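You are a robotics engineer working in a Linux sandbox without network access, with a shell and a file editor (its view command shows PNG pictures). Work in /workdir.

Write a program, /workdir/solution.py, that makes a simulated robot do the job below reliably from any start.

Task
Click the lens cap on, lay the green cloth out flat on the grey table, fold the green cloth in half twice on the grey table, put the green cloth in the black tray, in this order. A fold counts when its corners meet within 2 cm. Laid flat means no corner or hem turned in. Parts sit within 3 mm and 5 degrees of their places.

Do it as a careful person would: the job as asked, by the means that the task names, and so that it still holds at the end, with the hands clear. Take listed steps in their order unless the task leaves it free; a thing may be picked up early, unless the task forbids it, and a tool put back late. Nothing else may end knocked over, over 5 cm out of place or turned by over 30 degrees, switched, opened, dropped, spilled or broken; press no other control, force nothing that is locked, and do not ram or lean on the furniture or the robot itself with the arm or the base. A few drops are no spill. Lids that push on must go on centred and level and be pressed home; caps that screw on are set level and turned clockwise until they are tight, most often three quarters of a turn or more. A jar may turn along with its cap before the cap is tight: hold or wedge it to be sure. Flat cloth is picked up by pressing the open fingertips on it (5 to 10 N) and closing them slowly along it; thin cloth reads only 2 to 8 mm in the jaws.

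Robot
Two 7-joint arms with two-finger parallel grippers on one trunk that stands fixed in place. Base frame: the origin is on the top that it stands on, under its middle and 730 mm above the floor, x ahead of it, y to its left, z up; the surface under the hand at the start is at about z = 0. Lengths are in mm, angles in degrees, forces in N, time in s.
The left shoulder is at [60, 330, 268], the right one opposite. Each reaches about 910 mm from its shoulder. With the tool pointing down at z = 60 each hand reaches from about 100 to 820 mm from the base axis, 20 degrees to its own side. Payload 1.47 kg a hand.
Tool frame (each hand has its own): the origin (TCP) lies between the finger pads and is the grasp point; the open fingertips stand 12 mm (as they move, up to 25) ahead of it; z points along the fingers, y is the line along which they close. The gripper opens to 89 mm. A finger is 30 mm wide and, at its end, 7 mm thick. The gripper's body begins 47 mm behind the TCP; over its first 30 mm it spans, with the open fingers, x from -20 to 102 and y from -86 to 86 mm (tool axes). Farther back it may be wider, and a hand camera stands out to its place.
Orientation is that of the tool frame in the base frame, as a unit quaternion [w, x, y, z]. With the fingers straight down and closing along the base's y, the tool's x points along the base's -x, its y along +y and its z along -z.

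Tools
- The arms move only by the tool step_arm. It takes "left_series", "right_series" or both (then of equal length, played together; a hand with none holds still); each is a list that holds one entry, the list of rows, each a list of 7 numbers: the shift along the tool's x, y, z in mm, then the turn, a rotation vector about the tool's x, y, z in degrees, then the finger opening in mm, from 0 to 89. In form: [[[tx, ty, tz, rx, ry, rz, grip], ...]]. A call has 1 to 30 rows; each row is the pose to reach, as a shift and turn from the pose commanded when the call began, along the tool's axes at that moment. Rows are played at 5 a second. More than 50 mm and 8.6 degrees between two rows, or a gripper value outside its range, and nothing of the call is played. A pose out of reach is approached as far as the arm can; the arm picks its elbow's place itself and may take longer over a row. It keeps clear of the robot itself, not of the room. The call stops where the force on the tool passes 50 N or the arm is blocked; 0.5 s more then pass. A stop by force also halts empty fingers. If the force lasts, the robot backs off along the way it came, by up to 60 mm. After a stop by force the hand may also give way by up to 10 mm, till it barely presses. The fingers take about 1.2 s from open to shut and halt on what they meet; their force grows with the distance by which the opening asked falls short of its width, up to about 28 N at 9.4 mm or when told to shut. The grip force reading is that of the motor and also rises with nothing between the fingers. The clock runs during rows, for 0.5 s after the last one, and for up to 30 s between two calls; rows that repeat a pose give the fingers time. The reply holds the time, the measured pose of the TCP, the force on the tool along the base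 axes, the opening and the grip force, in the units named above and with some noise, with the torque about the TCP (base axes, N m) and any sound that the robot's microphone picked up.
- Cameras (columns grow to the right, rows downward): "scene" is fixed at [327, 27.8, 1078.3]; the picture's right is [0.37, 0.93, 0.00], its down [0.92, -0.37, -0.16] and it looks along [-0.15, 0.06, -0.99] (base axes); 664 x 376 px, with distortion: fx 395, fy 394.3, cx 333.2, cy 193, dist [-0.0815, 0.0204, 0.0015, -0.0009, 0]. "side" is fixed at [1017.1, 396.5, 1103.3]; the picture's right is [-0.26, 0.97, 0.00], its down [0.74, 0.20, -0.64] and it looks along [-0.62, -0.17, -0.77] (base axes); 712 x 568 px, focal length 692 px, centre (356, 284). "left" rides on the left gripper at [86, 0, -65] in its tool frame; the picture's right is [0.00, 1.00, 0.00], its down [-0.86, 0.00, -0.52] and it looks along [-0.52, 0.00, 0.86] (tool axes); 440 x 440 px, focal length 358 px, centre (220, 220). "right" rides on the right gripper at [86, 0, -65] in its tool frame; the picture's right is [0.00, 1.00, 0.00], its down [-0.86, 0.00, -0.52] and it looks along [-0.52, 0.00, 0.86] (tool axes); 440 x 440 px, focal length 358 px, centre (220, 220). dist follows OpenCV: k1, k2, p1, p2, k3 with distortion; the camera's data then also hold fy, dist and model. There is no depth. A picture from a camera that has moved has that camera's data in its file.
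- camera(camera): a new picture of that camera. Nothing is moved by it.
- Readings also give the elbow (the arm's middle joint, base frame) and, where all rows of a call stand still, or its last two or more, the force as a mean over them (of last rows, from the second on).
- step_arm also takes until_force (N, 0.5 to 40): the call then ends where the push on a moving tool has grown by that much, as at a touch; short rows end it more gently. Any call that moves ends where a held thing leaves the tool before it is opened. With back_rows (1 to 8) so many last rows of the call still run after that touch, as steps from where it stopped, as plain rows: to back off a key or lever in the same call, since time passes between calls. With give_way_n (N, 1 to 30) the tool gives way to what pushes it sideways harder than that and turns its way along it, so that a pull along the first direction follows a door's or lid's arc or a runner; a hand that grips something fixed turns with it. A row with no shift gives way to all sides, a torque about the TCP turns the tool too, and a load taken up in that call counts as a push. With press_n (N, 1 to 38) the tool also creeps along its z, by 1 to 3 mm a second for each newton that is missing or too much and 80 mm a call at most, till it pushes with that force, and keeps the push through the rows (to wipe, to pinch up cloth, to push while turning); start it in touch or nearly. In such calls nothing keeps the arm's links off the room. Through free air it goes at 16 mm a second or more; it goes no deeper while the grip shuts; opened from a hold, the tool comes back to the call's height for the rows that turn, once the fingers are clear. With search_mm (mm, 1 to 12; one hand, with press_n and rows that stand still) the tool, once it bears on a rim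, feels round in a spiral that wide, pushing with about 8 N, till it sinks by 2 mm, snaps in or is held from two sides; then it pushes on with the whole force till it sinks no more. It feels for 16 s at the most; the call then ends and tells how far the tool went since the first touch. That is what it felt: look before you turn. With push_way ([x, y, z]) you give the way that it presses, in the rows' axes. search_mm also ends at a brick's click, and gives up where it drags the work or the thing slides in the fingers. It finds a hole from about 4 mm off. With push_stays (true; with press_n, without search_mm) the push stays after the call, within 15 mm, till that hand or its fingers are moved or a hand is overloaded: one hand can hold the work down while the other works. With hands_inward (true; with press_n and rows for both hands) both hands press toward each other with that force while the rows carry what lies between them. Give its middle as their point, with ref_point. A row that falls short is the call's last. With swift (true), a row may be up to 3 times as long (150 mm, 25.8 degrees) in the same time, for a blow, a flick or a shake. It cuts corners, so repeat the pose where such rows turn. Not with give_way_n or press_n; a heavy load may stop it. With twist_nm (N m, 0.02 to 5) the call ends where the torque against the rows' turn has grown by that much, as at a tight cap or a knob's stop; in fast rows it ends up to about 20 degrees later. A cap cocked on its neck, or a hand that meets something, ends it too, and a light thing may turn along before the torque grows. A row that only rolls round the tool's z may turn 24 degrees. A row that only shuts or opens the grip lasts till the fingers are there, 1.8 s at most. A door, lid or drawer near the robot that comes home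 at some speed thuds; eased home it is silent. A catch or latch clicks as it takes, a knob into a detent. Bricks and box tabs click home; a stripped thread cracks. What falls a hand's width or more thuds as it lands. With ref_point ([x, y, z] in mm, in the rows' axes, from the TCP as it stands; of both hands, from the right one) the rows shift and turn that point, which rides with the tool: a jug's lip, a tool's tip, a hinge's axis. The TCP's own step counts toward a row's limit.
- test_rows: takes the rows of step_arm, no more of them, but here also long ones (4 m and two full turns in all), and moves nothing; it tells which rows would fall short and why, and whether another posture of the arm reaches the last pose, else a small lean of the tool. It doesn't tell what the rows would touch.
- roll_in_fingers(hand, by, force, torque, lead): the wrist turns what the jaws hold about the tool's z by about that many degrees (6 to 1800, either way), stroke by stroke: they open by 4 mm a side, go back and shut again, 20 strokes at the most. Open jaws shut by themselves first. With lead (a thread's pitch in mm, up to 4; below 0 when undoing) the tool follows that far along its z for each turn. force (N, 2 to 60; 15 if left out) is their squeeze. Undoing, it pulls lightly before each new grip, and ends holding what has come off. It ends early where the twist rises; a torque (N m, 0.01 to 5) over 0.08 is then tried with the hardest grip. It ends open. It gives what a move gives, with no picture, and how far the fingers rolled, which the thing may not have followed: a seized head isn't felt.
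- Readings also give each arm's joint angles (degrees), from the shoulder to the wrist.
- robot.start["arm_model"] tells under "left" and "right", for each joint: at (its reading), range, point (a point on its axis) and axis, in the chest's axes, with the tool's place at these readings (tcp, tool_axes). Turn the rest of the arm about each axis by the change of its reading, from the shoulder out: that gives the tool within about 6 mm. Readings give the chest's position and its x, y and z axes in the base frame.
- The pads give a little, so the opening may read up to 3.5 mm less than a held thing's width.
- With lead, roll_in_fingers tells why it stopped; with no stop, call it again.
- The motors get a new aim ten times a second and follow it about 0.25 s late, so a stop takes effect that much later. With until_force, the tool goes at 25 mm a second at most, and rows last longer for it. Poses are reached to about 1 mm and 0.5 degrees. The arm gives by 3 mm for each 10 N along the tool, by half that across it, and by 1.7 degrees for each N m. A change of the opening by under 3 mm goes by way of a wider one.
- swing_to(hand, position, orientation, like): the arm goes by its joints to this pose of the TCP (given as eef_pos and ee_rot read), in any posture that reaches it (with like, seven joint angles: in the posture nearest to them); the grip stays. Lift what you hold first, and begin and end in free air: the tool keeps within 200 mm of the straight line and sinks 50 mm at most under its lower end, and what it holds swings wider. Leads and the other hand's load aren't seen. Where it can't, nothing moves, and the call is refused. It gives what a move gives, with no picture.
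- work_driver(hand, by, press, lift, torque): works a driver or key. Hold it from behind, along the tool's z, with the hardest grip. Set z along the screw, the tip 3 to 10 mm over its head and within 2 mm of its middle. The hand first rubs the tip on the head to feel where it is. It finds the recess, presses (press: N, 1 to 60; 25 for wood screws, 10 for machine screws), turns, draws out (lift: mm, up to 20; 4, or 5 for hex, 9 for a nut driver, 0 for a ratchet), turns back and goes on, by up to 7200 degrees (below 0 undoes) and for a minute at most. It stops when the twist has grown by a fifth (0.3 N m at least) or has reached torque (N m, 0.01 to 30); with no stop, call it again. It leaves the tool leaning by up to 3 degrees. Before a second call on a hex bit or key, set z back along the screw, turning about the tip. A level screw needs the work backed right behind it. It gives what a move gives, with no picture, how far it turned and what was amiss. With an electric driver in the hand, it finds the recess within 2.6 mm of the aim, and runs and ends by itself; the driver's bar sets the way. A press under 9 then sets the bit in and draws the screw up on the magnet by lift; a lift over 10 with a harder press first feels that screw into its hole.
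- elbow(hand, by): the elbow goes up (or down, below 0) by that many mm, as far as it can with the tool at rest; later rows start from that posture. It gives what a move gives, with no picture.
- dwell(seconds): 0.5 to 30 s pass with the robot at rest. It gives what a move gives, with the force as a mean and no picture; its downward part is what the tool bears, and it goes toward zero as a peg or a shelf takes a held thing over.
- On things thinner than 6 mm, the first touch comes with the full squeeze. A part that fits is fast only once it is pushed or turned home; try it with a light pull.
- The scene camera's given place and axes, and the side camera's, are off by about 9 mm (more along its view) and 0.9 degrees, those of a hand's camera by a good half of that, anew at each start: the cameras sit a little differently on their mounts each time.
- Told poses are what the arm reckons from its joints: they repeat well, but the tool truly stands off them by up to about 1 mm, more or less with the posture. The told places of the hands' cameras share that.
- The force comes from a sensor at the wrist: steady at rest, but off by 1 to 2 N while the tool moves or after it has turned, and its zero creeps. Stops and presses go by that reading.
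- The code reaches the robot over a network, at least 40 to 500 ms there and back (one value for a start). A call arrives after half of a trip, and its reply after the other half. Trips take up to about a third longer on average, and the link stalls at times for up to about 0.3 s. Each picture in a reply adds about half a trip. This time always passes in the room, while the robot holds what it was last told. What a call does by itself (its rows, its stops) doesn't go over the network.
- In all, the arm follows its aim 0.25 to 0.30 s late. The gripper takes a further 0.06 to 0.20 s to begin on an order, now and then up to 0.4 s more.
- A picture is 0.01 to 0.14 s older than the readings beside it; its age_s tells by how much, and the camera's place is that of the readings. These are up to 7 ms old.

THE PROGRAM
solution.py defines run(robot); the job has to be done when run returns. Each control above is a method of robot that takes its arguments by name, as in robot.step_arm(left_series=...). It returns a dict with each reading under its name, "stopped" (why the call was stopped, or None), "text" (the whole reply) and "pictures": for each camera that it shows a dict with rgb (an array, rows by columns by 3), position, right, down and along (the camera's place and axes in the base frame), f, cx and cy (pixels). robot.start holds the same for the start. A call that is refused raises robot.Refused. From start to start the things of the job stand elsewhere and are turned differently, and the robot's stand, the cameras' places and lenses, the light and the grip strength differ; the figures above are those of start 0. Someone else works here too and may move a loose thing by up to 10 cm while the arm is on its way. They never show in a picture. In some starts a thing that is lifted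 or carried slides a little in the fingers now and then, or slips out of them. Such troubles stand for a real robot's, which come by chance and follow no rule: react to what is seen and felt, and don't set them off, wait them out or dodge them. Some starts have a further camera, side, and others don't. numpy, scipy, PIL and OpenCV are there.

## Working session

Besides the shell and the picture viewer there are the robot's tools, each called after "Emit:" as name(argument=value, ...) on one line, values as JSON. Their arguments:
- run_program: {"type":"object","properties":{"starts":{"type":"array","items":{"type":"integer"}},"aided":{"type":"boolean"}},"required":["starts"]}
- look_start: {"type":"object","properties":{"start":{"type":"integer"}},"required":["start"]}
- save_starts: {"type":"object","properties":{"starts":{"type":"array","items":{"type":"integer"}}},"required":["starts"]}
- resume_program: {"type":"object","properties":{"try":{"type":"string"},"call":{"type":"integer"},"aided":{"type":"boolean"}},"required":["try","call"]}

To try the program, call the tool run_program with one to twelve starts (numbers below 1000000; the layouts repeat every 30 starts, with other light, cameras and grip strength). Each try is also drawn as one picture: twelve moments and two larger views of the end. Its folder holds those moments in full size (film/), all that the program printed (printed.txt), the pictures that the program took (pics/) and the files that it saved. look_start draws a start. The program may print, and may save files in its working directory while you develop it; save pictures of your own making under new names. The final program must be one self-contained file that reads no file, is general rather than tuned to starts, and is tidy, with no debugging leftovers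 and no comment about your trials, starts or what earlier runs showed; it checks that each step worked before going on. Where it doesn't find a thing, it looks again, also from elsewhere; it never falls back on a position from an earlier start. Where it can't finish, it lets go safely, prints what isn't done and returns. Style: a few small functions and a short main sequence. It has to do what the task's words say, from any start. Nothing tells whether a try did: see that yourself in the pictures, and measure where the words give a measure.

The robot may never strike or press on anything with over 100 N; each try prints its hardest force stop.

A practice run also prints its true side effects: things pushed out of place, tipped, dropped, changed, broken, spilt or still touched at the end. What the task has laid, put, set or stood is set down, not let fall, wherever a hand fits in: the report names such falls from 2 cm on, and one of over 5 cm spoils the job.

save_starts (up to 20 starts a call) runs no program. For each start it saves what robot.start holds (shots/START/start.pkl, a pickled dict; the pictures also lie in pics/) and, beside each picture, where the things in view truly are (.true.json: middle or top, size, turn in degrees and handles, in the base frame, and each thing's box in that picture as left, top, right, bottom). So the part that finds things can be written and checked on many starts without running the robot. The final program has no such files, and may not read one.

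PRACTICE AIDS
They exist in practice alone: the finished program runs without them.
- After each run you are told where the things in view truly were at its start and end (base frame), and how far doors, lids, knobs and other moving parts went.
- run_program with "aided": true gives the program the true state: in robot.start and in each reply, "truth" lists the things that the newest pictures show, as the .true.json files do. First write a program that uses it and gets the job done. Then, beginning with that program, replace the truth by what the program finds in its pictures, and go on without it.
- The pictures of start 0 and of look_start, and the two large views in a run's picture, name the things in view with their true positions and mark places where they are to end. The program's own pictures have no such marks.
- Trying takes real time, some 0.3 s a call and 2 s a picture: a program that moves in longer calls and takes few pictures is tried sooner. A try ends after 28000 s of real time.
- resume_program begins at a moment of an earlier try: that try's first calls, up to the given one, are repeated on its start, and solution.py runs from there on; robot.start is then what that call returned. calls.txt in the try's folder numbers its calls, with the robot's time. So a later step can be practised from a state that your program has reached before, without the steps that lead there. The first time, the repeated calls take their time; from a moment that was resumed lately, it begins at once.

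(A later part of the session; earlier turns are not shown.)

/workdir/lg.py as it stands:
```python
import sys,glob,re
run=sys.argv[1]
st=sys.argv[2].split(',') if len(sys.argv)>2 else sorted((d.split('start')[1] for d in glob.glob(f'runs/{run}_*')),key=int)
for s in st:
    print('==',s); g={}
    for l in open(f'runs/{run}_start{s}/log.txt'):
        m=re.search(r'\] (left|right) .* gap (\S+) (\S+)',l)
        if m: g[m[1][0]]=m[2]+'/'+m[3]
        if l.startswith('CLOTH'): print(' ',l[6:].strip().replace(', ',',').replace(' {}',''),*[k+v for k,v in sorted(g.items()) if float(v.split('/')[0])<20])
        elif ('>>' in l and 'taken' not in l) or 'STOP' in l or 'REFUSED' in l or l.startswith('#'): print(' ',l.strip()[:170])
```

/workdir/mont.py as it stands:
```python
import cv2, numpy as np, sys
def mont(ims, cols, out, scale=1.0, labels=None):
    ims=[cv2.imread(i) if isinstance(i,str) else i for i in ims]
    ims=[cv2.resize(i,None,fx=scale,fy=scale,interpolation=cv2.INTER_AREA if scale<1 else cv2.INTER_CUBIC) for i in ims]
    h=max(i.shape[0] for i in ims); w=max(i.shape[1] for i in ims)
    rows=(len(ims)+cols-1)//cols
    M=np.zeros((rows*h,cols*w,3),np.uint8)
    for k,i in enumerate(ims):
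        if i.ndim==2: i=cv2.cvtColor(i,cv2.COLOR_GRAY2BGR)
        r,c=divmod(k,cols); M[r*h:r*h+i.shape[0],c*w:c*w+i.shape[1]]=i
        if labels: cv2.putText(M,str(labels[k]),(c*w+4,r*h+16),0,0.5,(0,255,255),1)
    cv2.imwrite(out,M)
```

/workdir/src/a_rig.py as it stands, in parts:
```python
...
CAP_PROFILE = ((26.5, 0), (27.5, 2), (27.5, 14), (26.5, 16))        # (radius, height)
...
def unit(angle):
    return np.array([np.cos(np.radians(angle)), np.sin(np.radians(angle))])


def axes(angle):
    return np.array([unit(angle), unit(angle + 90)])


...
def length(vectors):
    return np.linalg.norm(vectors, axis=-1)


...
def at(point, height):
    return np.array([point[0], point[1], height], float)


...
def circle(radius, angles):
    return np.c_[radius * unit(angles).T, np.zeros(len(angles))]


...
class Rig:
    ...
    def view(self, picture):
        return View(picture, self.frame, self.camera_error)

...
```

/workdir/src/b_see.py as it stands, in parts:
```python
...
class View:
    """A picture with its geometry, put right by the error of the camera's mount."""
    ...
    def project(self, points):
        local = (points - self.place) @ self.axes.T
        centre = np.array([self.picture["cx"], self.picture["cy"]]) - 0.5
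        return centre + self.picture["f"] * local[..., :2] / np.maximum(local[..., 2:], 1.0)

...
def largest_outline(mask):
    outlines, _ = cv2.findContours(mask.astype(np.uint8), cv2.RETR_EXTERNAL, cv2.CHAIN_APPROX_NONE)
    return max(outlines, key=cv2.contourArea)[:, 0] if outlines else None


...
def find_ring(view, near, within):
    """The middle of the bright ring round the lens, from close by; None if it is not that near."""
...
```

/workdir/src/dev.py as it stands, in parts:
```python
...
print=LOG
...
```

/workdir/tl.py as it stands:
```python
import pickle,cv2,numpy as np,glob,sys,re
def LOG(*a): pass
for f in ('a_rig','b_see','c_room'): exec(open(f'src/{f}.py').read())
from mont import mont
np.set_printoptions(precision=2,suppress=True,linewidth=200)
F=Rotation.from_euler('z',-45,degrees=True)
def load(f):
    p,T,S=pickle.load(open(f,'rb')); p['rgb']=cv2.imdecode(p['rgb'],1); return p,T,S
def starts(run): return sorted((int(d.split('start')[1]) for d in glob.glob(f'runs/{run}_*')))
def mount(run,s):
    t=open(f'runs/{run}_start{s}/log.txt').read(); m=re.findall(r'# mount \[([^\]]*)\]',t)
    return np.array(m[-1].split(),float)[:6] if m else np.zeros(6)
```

View /workdir/v/a.png

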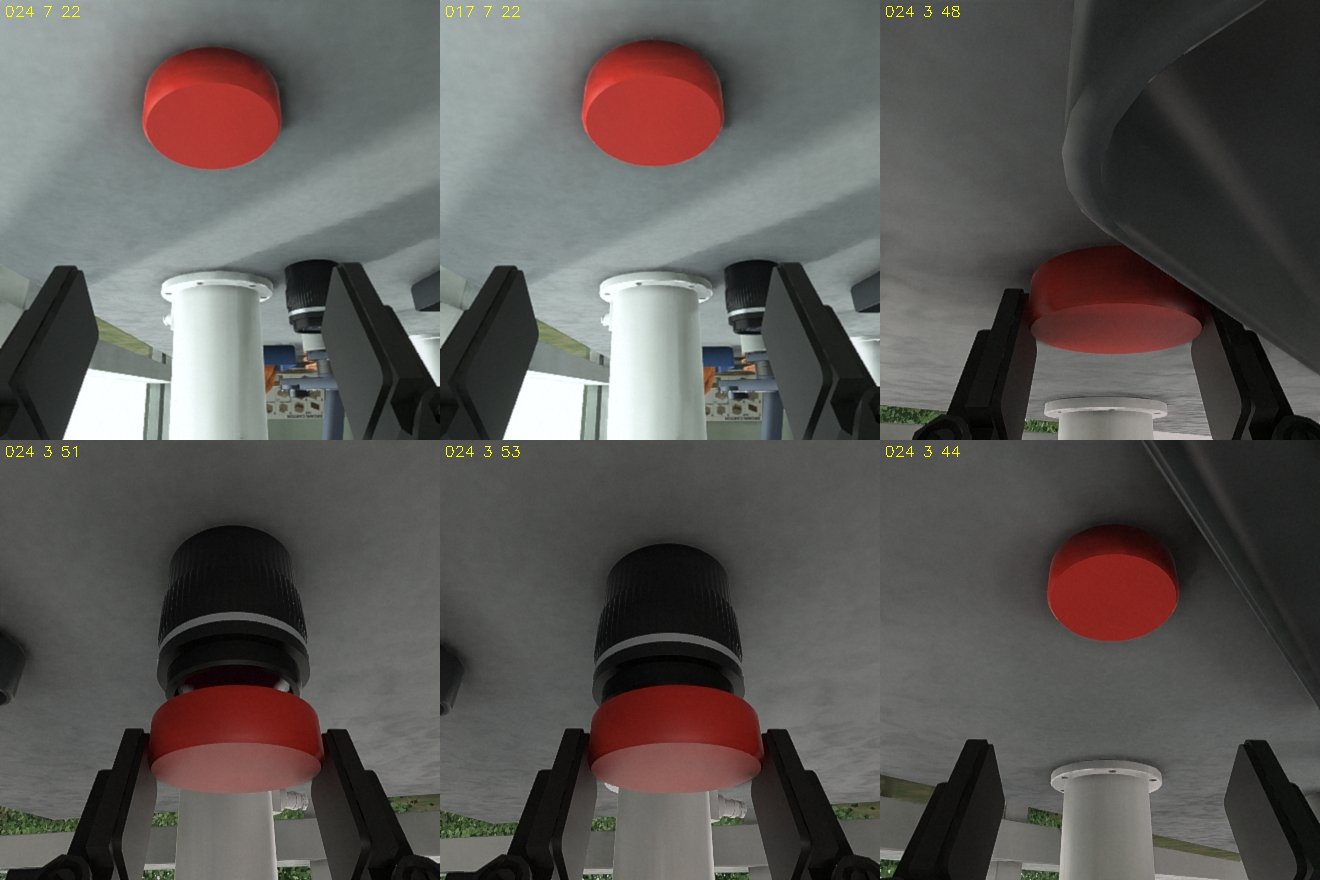

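```bash
cd /workdir && python3 lg.py 024 3,2 | grep -v "# lens" | cut -c1-200 | head -90; ls runs/024_start3 | grep -v pkl; cat runs/024_start3/printed.txt | head
```

```text
== 3
  # mount [-4.2900e+00 -4.3800e+00 -1.0100e+00  1.5000e-01  2.4000e-01  8.0000e-02
  # table 45.5 -329 654
  # tray [ 448.6 -174.1   -1. ] 0.57
  22  >> every row is in reach
  30  >> stopped in row 11 (left hand): the held thing left the tool; the commanded pose is now the measured one
  # Trying again: the left hand is held up
  42  >> every row is in reach
  # centre [-3.5 -2.9 -5.9] [-3.2 -1.8  0. ] 0
  # centre [-0.4  0.5 -1. ] [-3.3 -1.7  0. ] 0
  56  >> stopped in row 2 (left hand): felt
  # Trying again: the cap has shifted in the fingers
  69  >> every row is in reach
  # centre [-3.  -1.7 -7.3] [-3.3 -1.9  0. ] 0
  # centre [-0.6 -1.1 -1.1] [-3.2 -2.   0. ] 0
  # centre [-0.7  0.3  0.3] [-3.3 -1.9  0. ] 0
  85  >> stopped in row 2 (left hand): felt
  # Trying again: the cap has shifted in the fingers
  98  >> every row is in reach
  # centre [-3.8 -3.  -5.2] [-3.8 -2.   0. ] 0
  # centre [-0.7 -0.2 -0.3] [-3.8 -2.   0. ] 0
  # centre [-0.9 -0.3 -0.3] [-3.8 -2.   0. ] 0
  114  >> stopped in row 2 (left hand): felt
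  # Trying again: the cap has shifted in the fingers
  127  >> every row is in reach
  # centre [-3.9 -3.4 -5.8] [-3.6 -2.   0. ] 0
  # centre [-0.9  0.3 -0.8] [-3.6 -2.1  0. ] 0
  # centre [-0.6  0.6  0.2] [-3.6 -2.1  0. ] 0
  143  >> stopped in row 2 (left hand): felt
  # Trying again: the cap has shifted in the fingers
  156  >> every row is in reach
  # centre [-4.2 -3.5 -6.9] [ -5.7 -10.    0. ] 3
  # centre [-1.4 -0.1 -0.9] [ -5.9 -10.    0. ] 3
  # centre [-1.5 -0.2 -0.7] [ -5.9 -10.    0. ] 3
  # centre [-1.6 -0.  -0.5] [ -6.  -10.1   0. ] 3
  # centre [-1.9  0.  -0.2] [ -6.  -10.2   0. ] 3
  # centre [-2.1 -0.1  0. ] [ -6.  -10.1   0. ] 3
  179  >> stopped in row 2 (left hand): felt
  # Trying again: the cap won't line up with the lens
  192  >> every row is in reach
  # centre [-2.8 -4.7 -7.6] [ -5.1 -10.    0. ] 4
  # centre [-0.6  1.  -1. ] [-5.2 -9.9  0. ] 4
  # centre [-0.5  1.  -0.8] [-5.2 -9.7  0. ] 4
  # centre [-1.3  0.2  0.2] [ -5.2 -10.    0. ] 4
  # centre [-1.3 -0.1  0.3] [-5.2 -9.9  0. ] 4
  212  >> stopped in row 2 (left hand): felt
  # Trying again: the cap has shifted in the fingers
  225  >> every row is in reach
  # centre [-3.4 -2.7 -5.2] [-3.8 -2.   0. ] 1
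  # centre [-0.3  0.2 -0.4] [-3.8 -2.   0. ] 1
  239  >> stopped in row 2 (left hand): felt
  # Gave up, as the cap has shifted in the fingers. Not done: click the cap on; spread the cloth, fold it and put it in the tray; slide the tray back.
== 2
  # mount [ 2.4000e+00  1.2500e+00 -4.6600e+00  8.0000e-02 -2.0000e-01  0.0000e+00
  # table 44.5 -321 656
  # tray [ 497.7 -167.2    1. ] 0.56
  20  >> every row is in reach
  # centre [-0.4 -2.2 -7.6] None 1
  # centre [ 0.2 -0.1 -0.9] [-0.4 -3.   0. ] 1
  34  >> stopped in row 2 (left hand): felt
  # Trying again: the cap has shifted in the fingers
  45  >> every row is in reach
  # centre [-1.  -0.2 -6.5] None 3
  # centre [ 0.1  0.4 -2. ] [-0.8 -5.1  0. ] 3
  58  >> stopped in row 2 (left hand): felt
  # Trying again: the cap has shifted in the fingers
  69  >> every row is in reach
  # centre [-0.8 -3.  -6.9] [ -1.8 -12.4   0. ] 1
  # centre [-0.2 -1.8 -0.1] [ -1.8 -12.5   0. ] 1
  # centre [-0.4 -1.6  0.2] [ -1.7 -12.5   0. ] 1
  # centre [-0.1 -1.5 -0.8] [ -1.8 -12.5   0. ] 1
  # centre [-0.3 -0.9  0.2] [ -1.7 -12.6   0. ] 1
  89  >> stopped in row 2 (left hand): felt
  # Trying again: the cap has shifted in the fingers
  100  >> every row is in reach
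  108  >> stopped in row 8 (left hand): the held thing left the tool; the commanded pose is now the measured one
  # Trying again: the left hand is held up
  118  >> every row is in reach
  # centre [-0.5 -1.2 -6.7] None 0
  # centre [-0.7  0.  -1. ] [-0.1  0.   0. ] 0
  # centre [ 0.3 -0.1 -0.8] [-0.1  0.   0. ] 0
  133  >> heard: snap
  # capped [261.1095298   65.76540808  50.22011021] [261.12278744  66.11463042  44.22011021] {'name': 'lens cap', 'centre': [140.0, 229.0, 60.0], 'size': [55.0, 55.0, 16.0]
  # tray [ 495.7 -167.2    1. ] 0.6
  # tray [ 123.4 -228.8    0. ] 0.62
  154 t=205 tips 0.00 243 sp 0.26 | ([[45,-168,5],[122,-187,5],[230,-295,5],[62,-160,5]],0.25,63.0)
  162  >> stopped in row 2 (left hand): felt
  # span 167 282 gaps 2.4 3.2
  # tray [ 123.4 -228.8    0. ] 0.57
  169 t=242 tips 1.54 273 sp 0.44 | ([[267,-145,2],[404,-226,1],[618,-48,4],[365,-124,7]],0.45,33.0)
calls.txt
film
film.png
log.txt
pics
printed.txt
solution.py
```

```bash
cd /workdir && cat > t9.py <<'E'
from tl import *
ims=[];lab=[]
for d in sorted(glob.glob('runs/01[2-7]_*')+glob.glob('runs/024_*')):
    run,s=d[5:8],int(d.split('start')[1]); L=open(d+'/log.txt').read().split('\n')
    base=None; first=False
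    for i,l in enumerate(L):
        m=re.match(r'(\d+) cam left',l)
        if not m: continue
        try: p,T,S=load(f'{d}/p{int(m[1]):03d}_left.pkl')
        except Exception as e: continue
        if not 52<S['left_finger_gap']<57: continue
        R=Rotation.from_quat(np.roll(S['left_ee_rot'],-1)); rel=R.inv().apply(np.array(T['lens cap']['centre'])-S['left_eef_pos'])
        if S['left_eef_pos'][2]<40: base=rel; first=True; continue
        if first and base is not None:
            first=False
            if length(rel-base)>1.5 or T['lens cap']['tilt']>1: 
                print(run,s,m[1],base,rel-base,R.apply(rel-base)[2].round(1),T['lens cap']['tilt'],L[i+1][:70])
                ims.append(p['rgb'][...,::-1].copy()); lab.append(f'{run} {s} {m[1]}')
mont(ims[-12:],4,'v/a.png',0.8,lab)
E
python3 t9.py
```

```text
015 15 108 [ 7.12 -0.04 18.75] [ 2.08  0.54 -2.11] 0.8 6 # centre [-0.01  1.26 -1.31] [174.32766157 101.76110469  44.03380573] 
016 19 54 [ 5.18  1.16 21.15] [-0.03 -1.39 -0.75] 0.7 0 # centre [ 1.5 -4.8 -6.3] [ 1.  -1.4  0. ] 0
017 3 31 [ 7.24  1.01 19.47] [ 1.07 -0.59 -4.15] 3.3 10 # centre [ 0.1 -2.9 -6.9] None 10
024 2 29 [ 7.51  0.13 18.39] [ 2.34 -0.49 -1.44] -0.0 1 # centre [-0.4 -2.2 -7.6] None 1
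024 2 54 [ 7.55  1.08 18.59] [ 2.26 -1.26  2.38] -3.2 3 # centre [-1.  -0.2 -6.5] None 3
024 2 78 [ 7.45  0.15 17.98] [ 5.49 -0.43  4.24] -6.5 1 # centre [-0.8 -3.  -6.9] [ -1.8 -12.4   0. ] 1
024 3 165 [ 5.37  0.18 20.  ] [2.08 0.23 4.58] -5.0 3 # centre [-4.2 -3.5 -6.9] [ -5.7 -10.    0. ] 3
024 3 201 [ 6.18  0.39 19.72] [1.3  0.17 5.7 ] -5.7 4 # centre [-2.8 -4.7 -7.6] [ -5.1 -10.    0. ] 4
```

View /workdir/v/a.png

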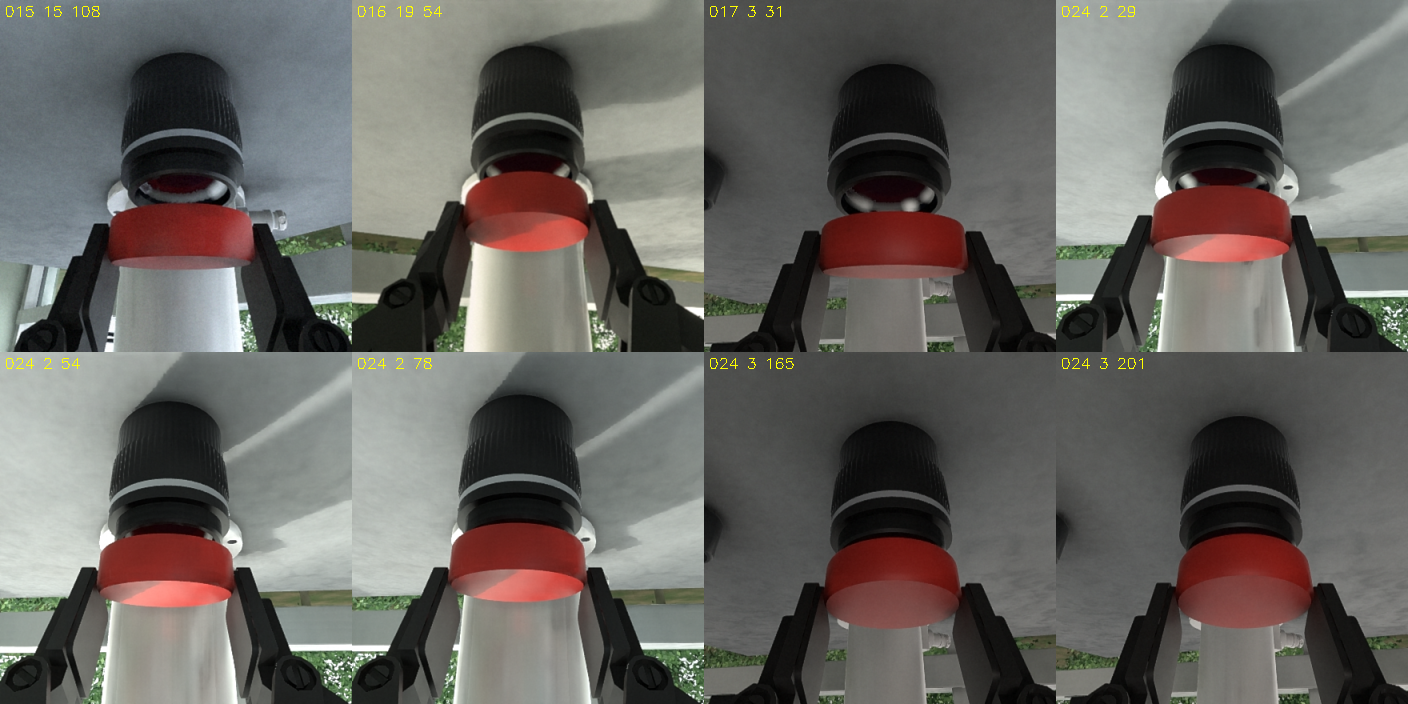

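```bash
cd /workdir && mkdir -p old/src4 && cp src/* old/src4/ && cat > t9.py <<'E'
from tl import *
def fit_cap(view, near, within, bias=0.3):
    red, green, blue = np.moveaxis(cv2.GaussianBlur(view.rgb, (0, 0), 0.7), -1, 0)
    excess = red - np.maximum(green, blue)
    labels, _ = ndimage.label((excess > 0.36 * red + 4) & (green < 1.3 * blue + 12))
    within_edge = excess > np.maximum(0.42 * ndimage.maximum_filter(excess, 7), 7)
    shell = np.concatenate([circle(radius, np.arange(0, 360, 4)) + (0, 0, z) for radius, z in CAP_PROFILE])
    ways = unit(np.arange(0,360,10))
    area = cv2.contourArea(cv2.convexHull(view.project(near + shell).astype(np.float32)))
    for label in 1 + np.flatnonzero(np.bincount(labels.ravel())[1:] > 0.3 * area):
        mask = ndimage.binary_propagation(labels == label, mask=(labels == label)|(excess > 0.16*red+6))
        mask = ndimage.binary_dilation(mask, iterations=2) & within_edge
        extent = (largest_outline(mask) @ ways).max(0) + bias
        f=lambda p: np.r_[(view.project(near+p[:3] + Rotation.from_rotvec(p[3]*view.axes[0],degrees=True).apply(shell)) @ ways).max(0) - extent, 0.2*p[2:]]
        fit = optimize.least_squares(f, np.zeros(4), loss="soft_l1", f_scale=0.7)
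        return near+fit.x[:3], fit.x[3], fit.fun[:-2]
rows=[];res=[]
for d in sorted(glob.glob('runs/01[5-7]_*')+glob.glob('runs/024_*')):
    run,s=d[5:8],int(d.split('start')[1]); L=open(d+'/log.txt').read().split('\n')
    base=None; first=False; prev=None
    for i,l in enumerate(L):
        m=re.match(r'(\d+) cam left',l)
        if l.startswith('CLOTH'): break
        if not m: continue
        try: p,T,S=load(f'{d}/p{int(m[1]):03d}_left.pkl')
        except Exception as e: continue
        v=View(p,F,mount(run,s))
        if not 52<S['left_finger_gap']<57: prev=v; continue
        c=F.apply(T['lens cap']['centre'])-(0,0,8)
        rel=v.axes@(c-v.place)
        if S['left_eef_pos'][2]<40:
            base=rel; first=True; f0=fit_cap(v,c,30); h0=v.axes@(f0[0]-v.place); fh=fit_cap(prev,c,30); continue
        if first and base is not None:
            first=False; f1=fit_cap(v,c,30)
            A=np.array([at(-v.axes[2,:2]/length(v.axes[2,:2]),0),v.axes[0],(0,0,1)])
            dl=A@(f1[0]-v.place-h0@v.axes); tr=A@((rel-base)@v.axes)
            ring=find_ring(v,at(F.apply(T['camera lens']['centre']),46),20)
            print(run,s,m[1],'hover z %.1f t %.1f r %.1f|'%(fh[0][2],fh[1],np.abs(fh[2]).max()),'level z %.1f t %.1f r %.1f|'%(f0[0][2],f0[1],np.abs(f0[2]).max()),'held',dl.round(1),'t %.1f r %.1f'%(f1[1],np.abs(f1[2]).max()),'| true',tr.round(0),T['lens cap']['tilt'],'ringz',None if ring is None else round(ring[2]-46,1))
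            res.append(f1[2])
print(np.median(res,0))
E
python3 t9.py
```

```text
015 1 29 hover z 0.5 t -0.5 r 1.1| level z 1.2 t 0.1 r 1.5| held [-0.2  0.  -0.8] t -7.5 r 8.4 | true [ 1. -0.  0.] 0 ringz 0.3
015 1 51 hover z 0.6 t -0.6 r 1.1| level z 1.1 t 0.3 r 1.9| held [-0.5  0.  -0.9] t -6.9 r 8.9 | true [-1. -0.  0.] 0 ringz 0.3
015 15 84 hover z -1.6 t -0.7 r 0.9| level z -0.6 t 1.0 r 3.5| held [ 2.2  0.3 -0.8] t -6.5 r 9.2 | true [ 0. -1.  0.] 0 ringz -1.9
015 15 108 hover z -1.5 t -0.5 r 0.7| level z -0.7 t 1.0 r 3.7| held [0.7 0.1 0.3] t 6.8 r 2.7 | true [ 3. -0.  1.] 6 ringz -1.9
015 19 29 hover z -3.9 t -0.5 r 1.0| level z -0.3 t 3.1 r 7.5| held [6.3 1.6 2.3] t -7.1 r 13.9 | true [ 0. -0. -0.] 1 ringz -4.8
015 20 46 hover z -3.2 t -0.8 r 0.7| level z -0.0 t 3.3 r 8.4| held [ 0.3  1.2 -2.8] t -7.3 r 12.6 | true [ 1. -0.  0.] 1 ringz -4.0
015 20 68 hover z -2.9 t -0.6 r 0.9| level z 0.7 t 1.9 r 9.0| held [-5.3  1.3 -2.9] t 0.3 r 4.7 | true [ 1. -0.  0.] 0 ringz -3.9
015 20 90 hover z -3.0 t -0.7 r 0.7| level z -0.1 t 2.8 r 8.6| held [-5.   1.  -2.3] t -0.2 r 4.4 | true [ 1. -1.  0.] 0 ringz -4.0
015 20 112 hover z -3.2 t -0.6 r 0.6| level z 1.0 t 1.7 r 9.4| held [-6.   1.3 -3.3] t -0.9 r 5.3 | true [ 1. -1.  0.] 1 ringz -3.9
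015 21 29 hover z -1.6 t -0.5 r 0.6| level z 0.0 t 2.0 r 4.9| held [-2.5 -0.5 -0.9] t 1.0 r 6.2 | true [ 1.  0. -0.] 0 ringz -2.2
015 21 51 hover z -1.4 t -0.6 r 0.7| level z 0.6 t 2.5 r 5.4| held [-3.9 -0.6 -1.4] t 0.6 r 5.1 | true [ 1. -0.  0.] 0 ringz -2.0
015 21 73 hover z -1.7 t -0.7 r 0.9| level z -0.1 t 1.9 r 6.0| held [ 2.8 -0.5 -1.3] t -6.2 r 12.2 | true [ 2. -0.  0.] 1 ringz -1.8
015 21 95 hover z -1.6 t -0.5 r 0.7| level z -0.3 t 1.8 r 5.4| held [ 2.7 -0.3 -1.3] t -6.8 r 11.6 | true [1. 0. 0.] 1 ringz -2.0
015 21 117 hover z -1.7 t -0.8 r 0.7| level z -0.3 t 1.6 r 5.1| held [ 1.6 -0.2 -1.2] t -5.4 r 8.8 | true [ 1. -0.  1.] 0 ringz -2.0
015 22 29 hover z -4.2 t -0.6 r 0.7| level z -2.5 t 1.5 r 5.4| held [-1.6  0.6 -0.8] t 0.1 r 6.4 | true [-0. -1. -0.] 0 ringz -4.5
015 22 51 hover z -3.9 t -0.5 r 0.7| level z -2.1 t 2.0 r 5.4| held [-2.9  0.9 -1.5] t -0.2 r 6.3 | true [-1. -1. -0.] 0 ringz -4.8
015 23 29 hover z -0.6 t -0.2 r 0.7| level z -0.3 t 0.9 r 5.6| held [ 0.6  0.1 -0.8] t -5.2 r 12.9 | true [-1.  0.  0.] 0 ringz -1.3
015 23 51 hover z -0.7 t -0.1 r 0.9| level z -0.3 t 0.6 r 4.5| held [-0.7  0.5 -1. ] t -5.5 r 13.3 | true [0. 0. 0.] 0 ringz -1.1
015 23 90 hover z -1.0 t -0.2 r 0.7| level z -0.5 t 0.6 r 3.8| held [ 0.7 -0.2 -0. ] t 1.6 r 6.3 | true [-1. -0. -0.] 1 ringz -1.3
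015 23 112 hover z -0.7 t -0.1 r 0.8| level z -0.3 t 0.8 r 4.7| held [-0.4 -0.1 -0.3] t 1.3 r 6.7 | true [-1. -0.  1.] 0 ringz -1.5
015 26 29 hover z -0.7 t 0.2 r 1.1| level z -0.5 t 0.7 r 4.8| held [-1.4 -0.  -0.4] t 0.0 r 4.0 | true [-1.  0.  1.] 0 ringz -1.5
015 26 58 hover z -0.7 t -0.0 r 0.7| level z -0.4 t 0.9 r 5.3| held [-1.9 -0.1 -0.5] t -0.8 r 3.8 | true [ 0. -1. -0.] 1 ringz -1.4
015 26 82 hover z -0.5 t 0.0 r 0.8| level z -0.5 t 0.7 r 5.0| held [-1.8  0.  -0.5] t -0.8 r 3.6 | true [-1. -0. -0.] 1 ringz -1.5
015 26 107 hover z -0.7 t 0.2 r 0.9| level z -0.6 t 0.8 r 5.2| held [-2.  -0.  -0.5] t -0.5 r 4.1 | true [-0. -1. -0.] 0 ringz -1.4
015 26 136 hover z -0.7 t 0.0 r 0.5| level z -0.6 t 0.6 r 4.6| held [-1.7  0.1 -0.4] t -0.1 r 3.6 | true [ 0. -0.  0.] 0 ringz -1.4
015 29 29 hover z 0.3 t 0.3 r 0.7| level z 0.9 t 1.3 r 2.4| held [-2.2 -0.1 -0.8] t -0.2 r 2.8 | true [-0.  0.  0.] 0 ringz 0.2
015 3 31 hover z -1.3 t -0.5 r 0.8| level z -0.9 t 0.6 r 3.1| held [0.6 0.3 0.3] t 0.4 r 3.5 | true [-1. -0.  0.] 0 ringz -1.9
015 5 29 hover z -2.8 t -0.5 r 1.3| level z -1.6 t 1.3 r 5.6| held [ 3.5  0.3 -0.6] t -4.6 r 10.1 | true [1. 1. 1.] 0 ringz -3.5
015 5 54 hover z -2.7 t -0.7 r 1.4| level z -1.9 t 1.3 r 7.0| held [ 5.2  0.3 -0.8] t -6.9 r 14.2 | true [-0.  1. -0.] 0 ringz -3.5
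015 7 29 hover z -5.2 t -0.5 r 1.0| level z -5.0 t 0.7 r 6.6| held [0.1 0.  0.1] t 0.4 r 7.7 | true [1. 1. 0.] 0 ringz -6.7
016 10 29 hover z -2.2 t 0.0 r 0.6| level z -1.0 t 1.8 r 4.3| held [-2.1  0.4 -1. ] t 0.3 r 4.9 | true [0. 0. 0.] 1 ringz -3.0
016 12 29 hover z -1.9 t -0.1 r 0.8| level z 0.2 t 2.4 r 5.2| held [-3.1  0.6 -1.5] t 0.1 r 5.2 | true [ 0. -1.  1.] 0 ringz -2.5
016 15 70 hover z -1.7 t -0.7 r 1.8| level z -1.4 t -0.6 r 6.2| held [ 1.9  0.7 -0.7] t -7.4 r 5.9 | true [ 1. -1. -1.] 0 ringz -1.4
016 15 97 hover z -1.8 t -0.8 r 1.1| level z -0.8 t 0.4 r 4.4| held [-0.   0.5 -1.4] t -8.6 r 6.4 | true [ 1.  0. -1.] 0 ringz -1.5
016 15 126 hover z -1.5 t -0.4 r 1.4| level z -0.8 t 0.8 r 4.9| held [-0.4  0.5 -1. ] t -5.9 r 7.7 | true [ 1. -1.  0.] 0 ringz -1.5
016 19 29 hover z -3.8 t -0.6 r 0.8| level z -0.1 t 3.2 r 8.2| held [5.  1.5 0.4] t -5.4 r 12.3 | true [-0.  1. -2.] 1 ringz -4.3
016 19 54 hover z -3.7 t -0.3 r 0.6| level z -0.5 t 2.4 r 6.4| held [7.1 1.4 3.4] t -7.8 r 14.1 | true [-0. -0.  1.] 0 ringz -4.4
016 20 29 hover z -3.8 t -0.8 r 0.6| level z -1.0 t 2.9 r 6.5| held [ 0.9  1.1 -2.3] t -6.6 r 12.2 | true [ 1. -1.  0.] 1 ringz -4.4
016 21 29 hover z -1.7 t -0.6 r 0.7| level z -0.3 t 1.7 r 5.3| held [-2.  -0.2 -0.7] t 0.5 r 6.3 | true [2. 0. 0.] 0 ringz -2.0
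016 23 29 hover z -2.0 t -0.1 r 0.6| level z -1.4 t 0.8 r 5.3| held [-0.5 -0.  -0.1] t 1.1 r 6.7 | true [0. 0. 1.] 0 ringz -2.4
016 26 29 hover z -0.1 t 0.2 r 0.8| level z 0.3 t 0.7 r 4.3| held [-1.5 -0.1 -0.4] t 0.1 r 3.4 | true [-0.  0.  1.] 0 ringz -0.8
016 29 29 hover z 0.1 t 0.2 r 0.6| level z 0.8 t 1.2 r 2.8| held [-2.1 -0.2 -0.8] t -0.6 r 2.3 | true [-0.  0.  0.] 1 ringz -0.3
016 7 29 hover z -5.1 t -0.4 r 0.4| level z -4.5 t 0.9 r 6.5| held [ 8.  -0.8  0.5] t -4.4 r 18.5 | true [1. 0. 1.] 0 ringz -6.1
016 8 29 hover z -0.3 t -0.2 r 0.5| level z 1.0 t 2.4 r 5.6| held [-0.2 -0.  -0.2] t 1.9 r 5.6 | true [ 0.  0. -0.] 1 ringz -1.4
016 9 47 hover z -1.1 t 0.2 r 1.1| level z -0.8 t 0.9 r 3.6| held [-0.3  0.4 -1.1] t -6.0 r 12.3 | true [-0. -1.  0.] 1 ringz -2.0
017 1 29 hover z 1.5 t -0.5 r 1.1| level z 2.8 t 1.2 r 3.8| held [ 1.2  0.2 -1.2] t -5.7 r 8.2 | true [ 0. -1.  0.] 1 ringz 1.3
017 15 50 hover z -0.5 t -0.3 r 1.1| level z -0.2 t 0.9 r 4.5| held [ 4.2  0.1 -0.5] t -6.6 r 9.8 | true [ 1. -1.  0.] 0 ringz -0.9
017 16 29 hover z -2.0 t -0.1 r 0.8| level z -1.6 t 1.3 r 5.2| held [ 3.9  0.5 -0.8] t -4.9 r 11.0 | true [1. 0. 0.] 0 ringz -3.0
017 19 29 hover z -4.0 t -0.6 r 0.8| level z -2.0 t 1.9 r 5.0| held [ 8.7 -0.1  4.9] t -15.5 r 22.6 | true [-1.  1.  0.] 0 ringz -4.8
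017 2 29 hover z -1.2 t -0.2 r 1.0| level z -0.6 t 1.2 r 5.2| held [ 2.8  0.1 -0.7] t -5.4 r 10.7 | true [-0. -1. -0.] 0 ringz -1.9
017 24 29 hover z -1.3 t 0.1 r 0.9| level z -0.7 t 1.1 r 4.5| held [ 2.5  0.2 -1. ] t -4.7 r 11.0 | true [-0. -0. -0.] 0 ringz -1.8
017 25 46 hover z 2.3 t 0.0 r 0.5| level z 2.7 t 1.2 r 2.7| held [-1.4 -0.2 -0.6] t 0.1 r 2.5 | true [-1. -0.  0.] 0 ringz 2.0
017 3 31 hover z -0.6 t -0.5 r 0.4| level z -0.2 t 1.0 r 3.7| held [3.  0.2 2.4] t 9.8 r 3.3 | true [ 2. -0.  3.] 10 ringz -1.7
017 3 58 hover z -0.6 t -0.3 r 0.6| level z -0.0 t 1.1 r 4.9| held [2.  0.7 0.8] t 1.6 r 5.6 | true [-0.  1. -0.] 0 ringz -1.7
017 4 29 hover z 0.9 t -0.1 r 1.0| level z 1.0 t 0.1 r 1.5| held [-0.3  0.  -0.1] t -0.2 r 1.6 | true [-1.  0.  1.] 0 ringz 0.6
017 5 29 hover z -1.9 t -0.5 r 1.1| level z -0.7 t 1.4 r 6.8| held [ 5.   0.1 -0.6] t -5.8 r 13.2 | true [0. 1. 0.] 0 ringz -2.5
017 6 29 hover z 0.9 t -0.3 r 0.5| level z 1.5 t 1.1 r 6.6| held [-0.6 -0.   0.1] t 0.9 r 7.8 | true [-0.  1. -0.] 0 ringz 0.6
017 7 29 hover z -3.2 t -0.6 r 1.0| level z -2.7 t 0.9 r 6.5| held [ 5.4 -0.  -1. ] t -6.2 r 15.3 | true [1. 0. 0.] 0 ringz -4.2
024 1 29 hover z 0.0 t -0.7 r 1.0| level z 1.2 t 0.8 r 3.9| held [ 2.9  0.1 -0.8] t -6.5 r 10.2 | true [ 1. -1.  0.] 1 ringz -0.2
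024 15 31 hover z -1.1 t -0.1 r 0.7| level z -0.6 t 1.0 r 4.0| held [ 3.4 -0.  -0.9] t -6.8 r 9.8 | true [ 1. -1.  0.] 0 ringz -1.4
024 16 29 hover z -0.9 t 0.1 r 0.5| level z -0.6 t 1.3 r 4.9| held [-1.3  0.4 -0.3] t 0.3 r 6.2 | true [ 1.  0. -1.] 0 ringz -1.8
024 19 29 hover z -3.0 t -0.7 r 0.8| level z -1.0 t 2.0 r 4.2| held [7.9 0.4 3.1] t -7.3 r 11.7 | true [ 0. -0. -0.] 0 ringz -3.5
024 2 29 hover z -1.3 t -0.1 r 1.0| level z 0.3 t 2.1 r 5.1| held [-0.5  0.2 -2.4] t -6.6 r 7.1 | true [ 2. -0. -1.] 1 ringz -1.7
024 2 54 hover z -1.3 t -0.1 r 1.1| level z -0.5 t 1.3 r 4.4| held [ 0.4  0.4 -3.9] t 0.2 r 7.0 | true [-0. -1. -3.] 3 ringz -1.6
024 2 78 hover z -1.1 t -0.0 r 1.0| level z -0.2 t 1.6 r 3.1| held [-1.3  0.2 -7.7] t 0.4 r 0.8 | true [ 2. -1. -7.] 1 ringz -1.5
024 2 127 hover z -1.2 t -0.2 r 1.1| level z -0.5 t 1.1 r 5.3| held [ 3.9  0.  -0.5] t -4.7 r 9.9 | true [-1. -1.  0.] 0 ringz -1.6
024 24 29 hover z -1.2 t 0.1 r 0.6| level z -1.1 t 0.6 r 4.1| held [ 0.7 -0.7 -1.3] t -6.0 r 10.6 | true [ 1. -0.  0.] 0 ringz -1.7
024 25 29 hover z 2.0 t 0.0 r 0.5| level z 2.7 t 1.4 r 3.1| held [-1.7 -0.1 -0.7] t -0.1 r 3.5 | true [-2. -1.  0.] 1 ringz 1.6
024 3 51 hover z -0.8 t -0.7 r 1.0| level z 1.7 t 3.7 r 13.8| held [-1.7  1.8 -1.6] t 1.2 r 4.3 | true [-1.  0. -1.] 0 ringz -1.6
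024 3 78 hover z -0.8 t -0.5 r 0.7| level z 2.0 t 3.6 r 13.1| held [-1.9  1.9 -1.8] t 0.8 r 4.2 | true [-1.  1. -0.] 0 ringz -1.4
024 3 107 hover z -0.8 t -0.7 r 0.9| level z 0.5 t 1.7 r 17.5| held [1.8 1.3 0.3] t 1.5 r 5.3 | true [-1.  0. -0.] 0 ringz -1.4
024 3 136 hover z -0.4 t -0.2 r 0.6| level z 1.9 t 2.7 r 13.6| held [-1.1  2.  -1.8] t 0.8 r 4.1 | true [-1.  0.  0.] 0 ringz -1.5
024 3 165 hover z -0.9 t -0.5 r 0.8| level z 1.1 t 3.0 r 18.0| held [ 1.   1.3 -4.5] t 0.0 r 5.6 | true [-0.  1. -5.] 3 ringz -1.6
024 3 201 hover z -0.9 t -0.7 r 0.7| level z 2.3 t 2.0 r 10.6| held [ 0.3  1.9 -5.9] t -0.9 r 6.7 | true [-2.  0. -6.] 4 ringz -1.6
024 3 234 hover z -0.5 t -0.4 r 0.7| level z 0.9 t 2.3 r 16.0| held [ 1.   1.8 -0.1] t 1.1 r 6.3 | true [-0.  0. -0.] 1 ringz -1.6
024 4 29 hover z 2.1 t -0.2 r 0.9| level z 2.6 t 0.5 r 1.5| held [-1.2  0.  -0.3] t -0.5 r 1.8 | true [ 1. -1.  0.] 0 ringz 2.4
024 5 29 hover z -2.5 t -0.7 r 0.9| level z -1.3 t 1.4 r 6.1| held [ 4.   0.3 -0.7] t -5.2 r 11.9 | true [1. 0. 0.] 0 ringz -3.1
024 6 46 hover z 0.8 t -0.2 r 0.5| level z 1.2 t 0.9 r 5.7| held [ 1.9 -0.   0.1] t 0.8 r 5.4 | true [ 2.  1. -0.] 1 ringz 0.6
[-0.91 -1.74 -2.27 -0.85  0.22  0.2   0.02  0.43  0.71  0.36  0.6   0.38  0.07  0.21  0.42 -0.76 -2.16 -2.33 -1.94 -0.26  2.23  2.21  1.59  1.3   0.63 -0.51 -1.49 -0.99 -1.09 -0.48  0.24  1.92  3.54
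  3.57  3.1  -0.32]
```

```bash
cd /workdir && cat > t10.py <<'E'
from tl import *
ims=[];lab=[]
for run,s,n in (('024',7,22),('017',7,26),('017',7,31),('024',19,26),('024',19,31),('024',2,31),('024',6,48),('024',3,53),('024',2,56)):
    p,T,S=load(f'runs/{run}_start{s}/p{n:03d}_left.pkl'); view=View(p,F,mount(run,s))
    red, green, blue = np.moveaxis(cv2.GaussianBlur(view.rgb, (0, 0), 0.7), -1, 0)
    excess = red - np.maximum(green, blue)
    labels, _ = ndimage.label((excess > 0.36 * red + 4) & (green < 1.3 * blue + 12))
    within_edge = excess > np.maximum(0.42 * ndimage.maximum_filter(excess, 7), 7)
    label=1+np.bincount(labels.ravel())[1:].argmax()
    mask = ndimage.binary_dilation(labels == label, iterations=3) & within_edge
    o=largest_outline(mask); c=o.mean(0).astype(int)
    im=cv2.resize(np.clip(p['rgb'][...,::-1]*1.4,0,255).astype(np.uint8),None,fx=3,fy=3,interpolation=cv2.INTER_NEAREST)
    for x,y in o: im[3*y+1,3*x+1]=(0,255,0)
    ims.append(im[3*c[1]-200:3*c[1]+200,3*c[0]-310:3*c[0]+310].copy()); lab.append(f'{run} {s} {n}')
cv2.imwrite('v/a.png',np.vstack([np.hstack(ims[i:i+3]) for i in (0,3,6)]))
E
python3 t10.py
```

```text
(no output)
```

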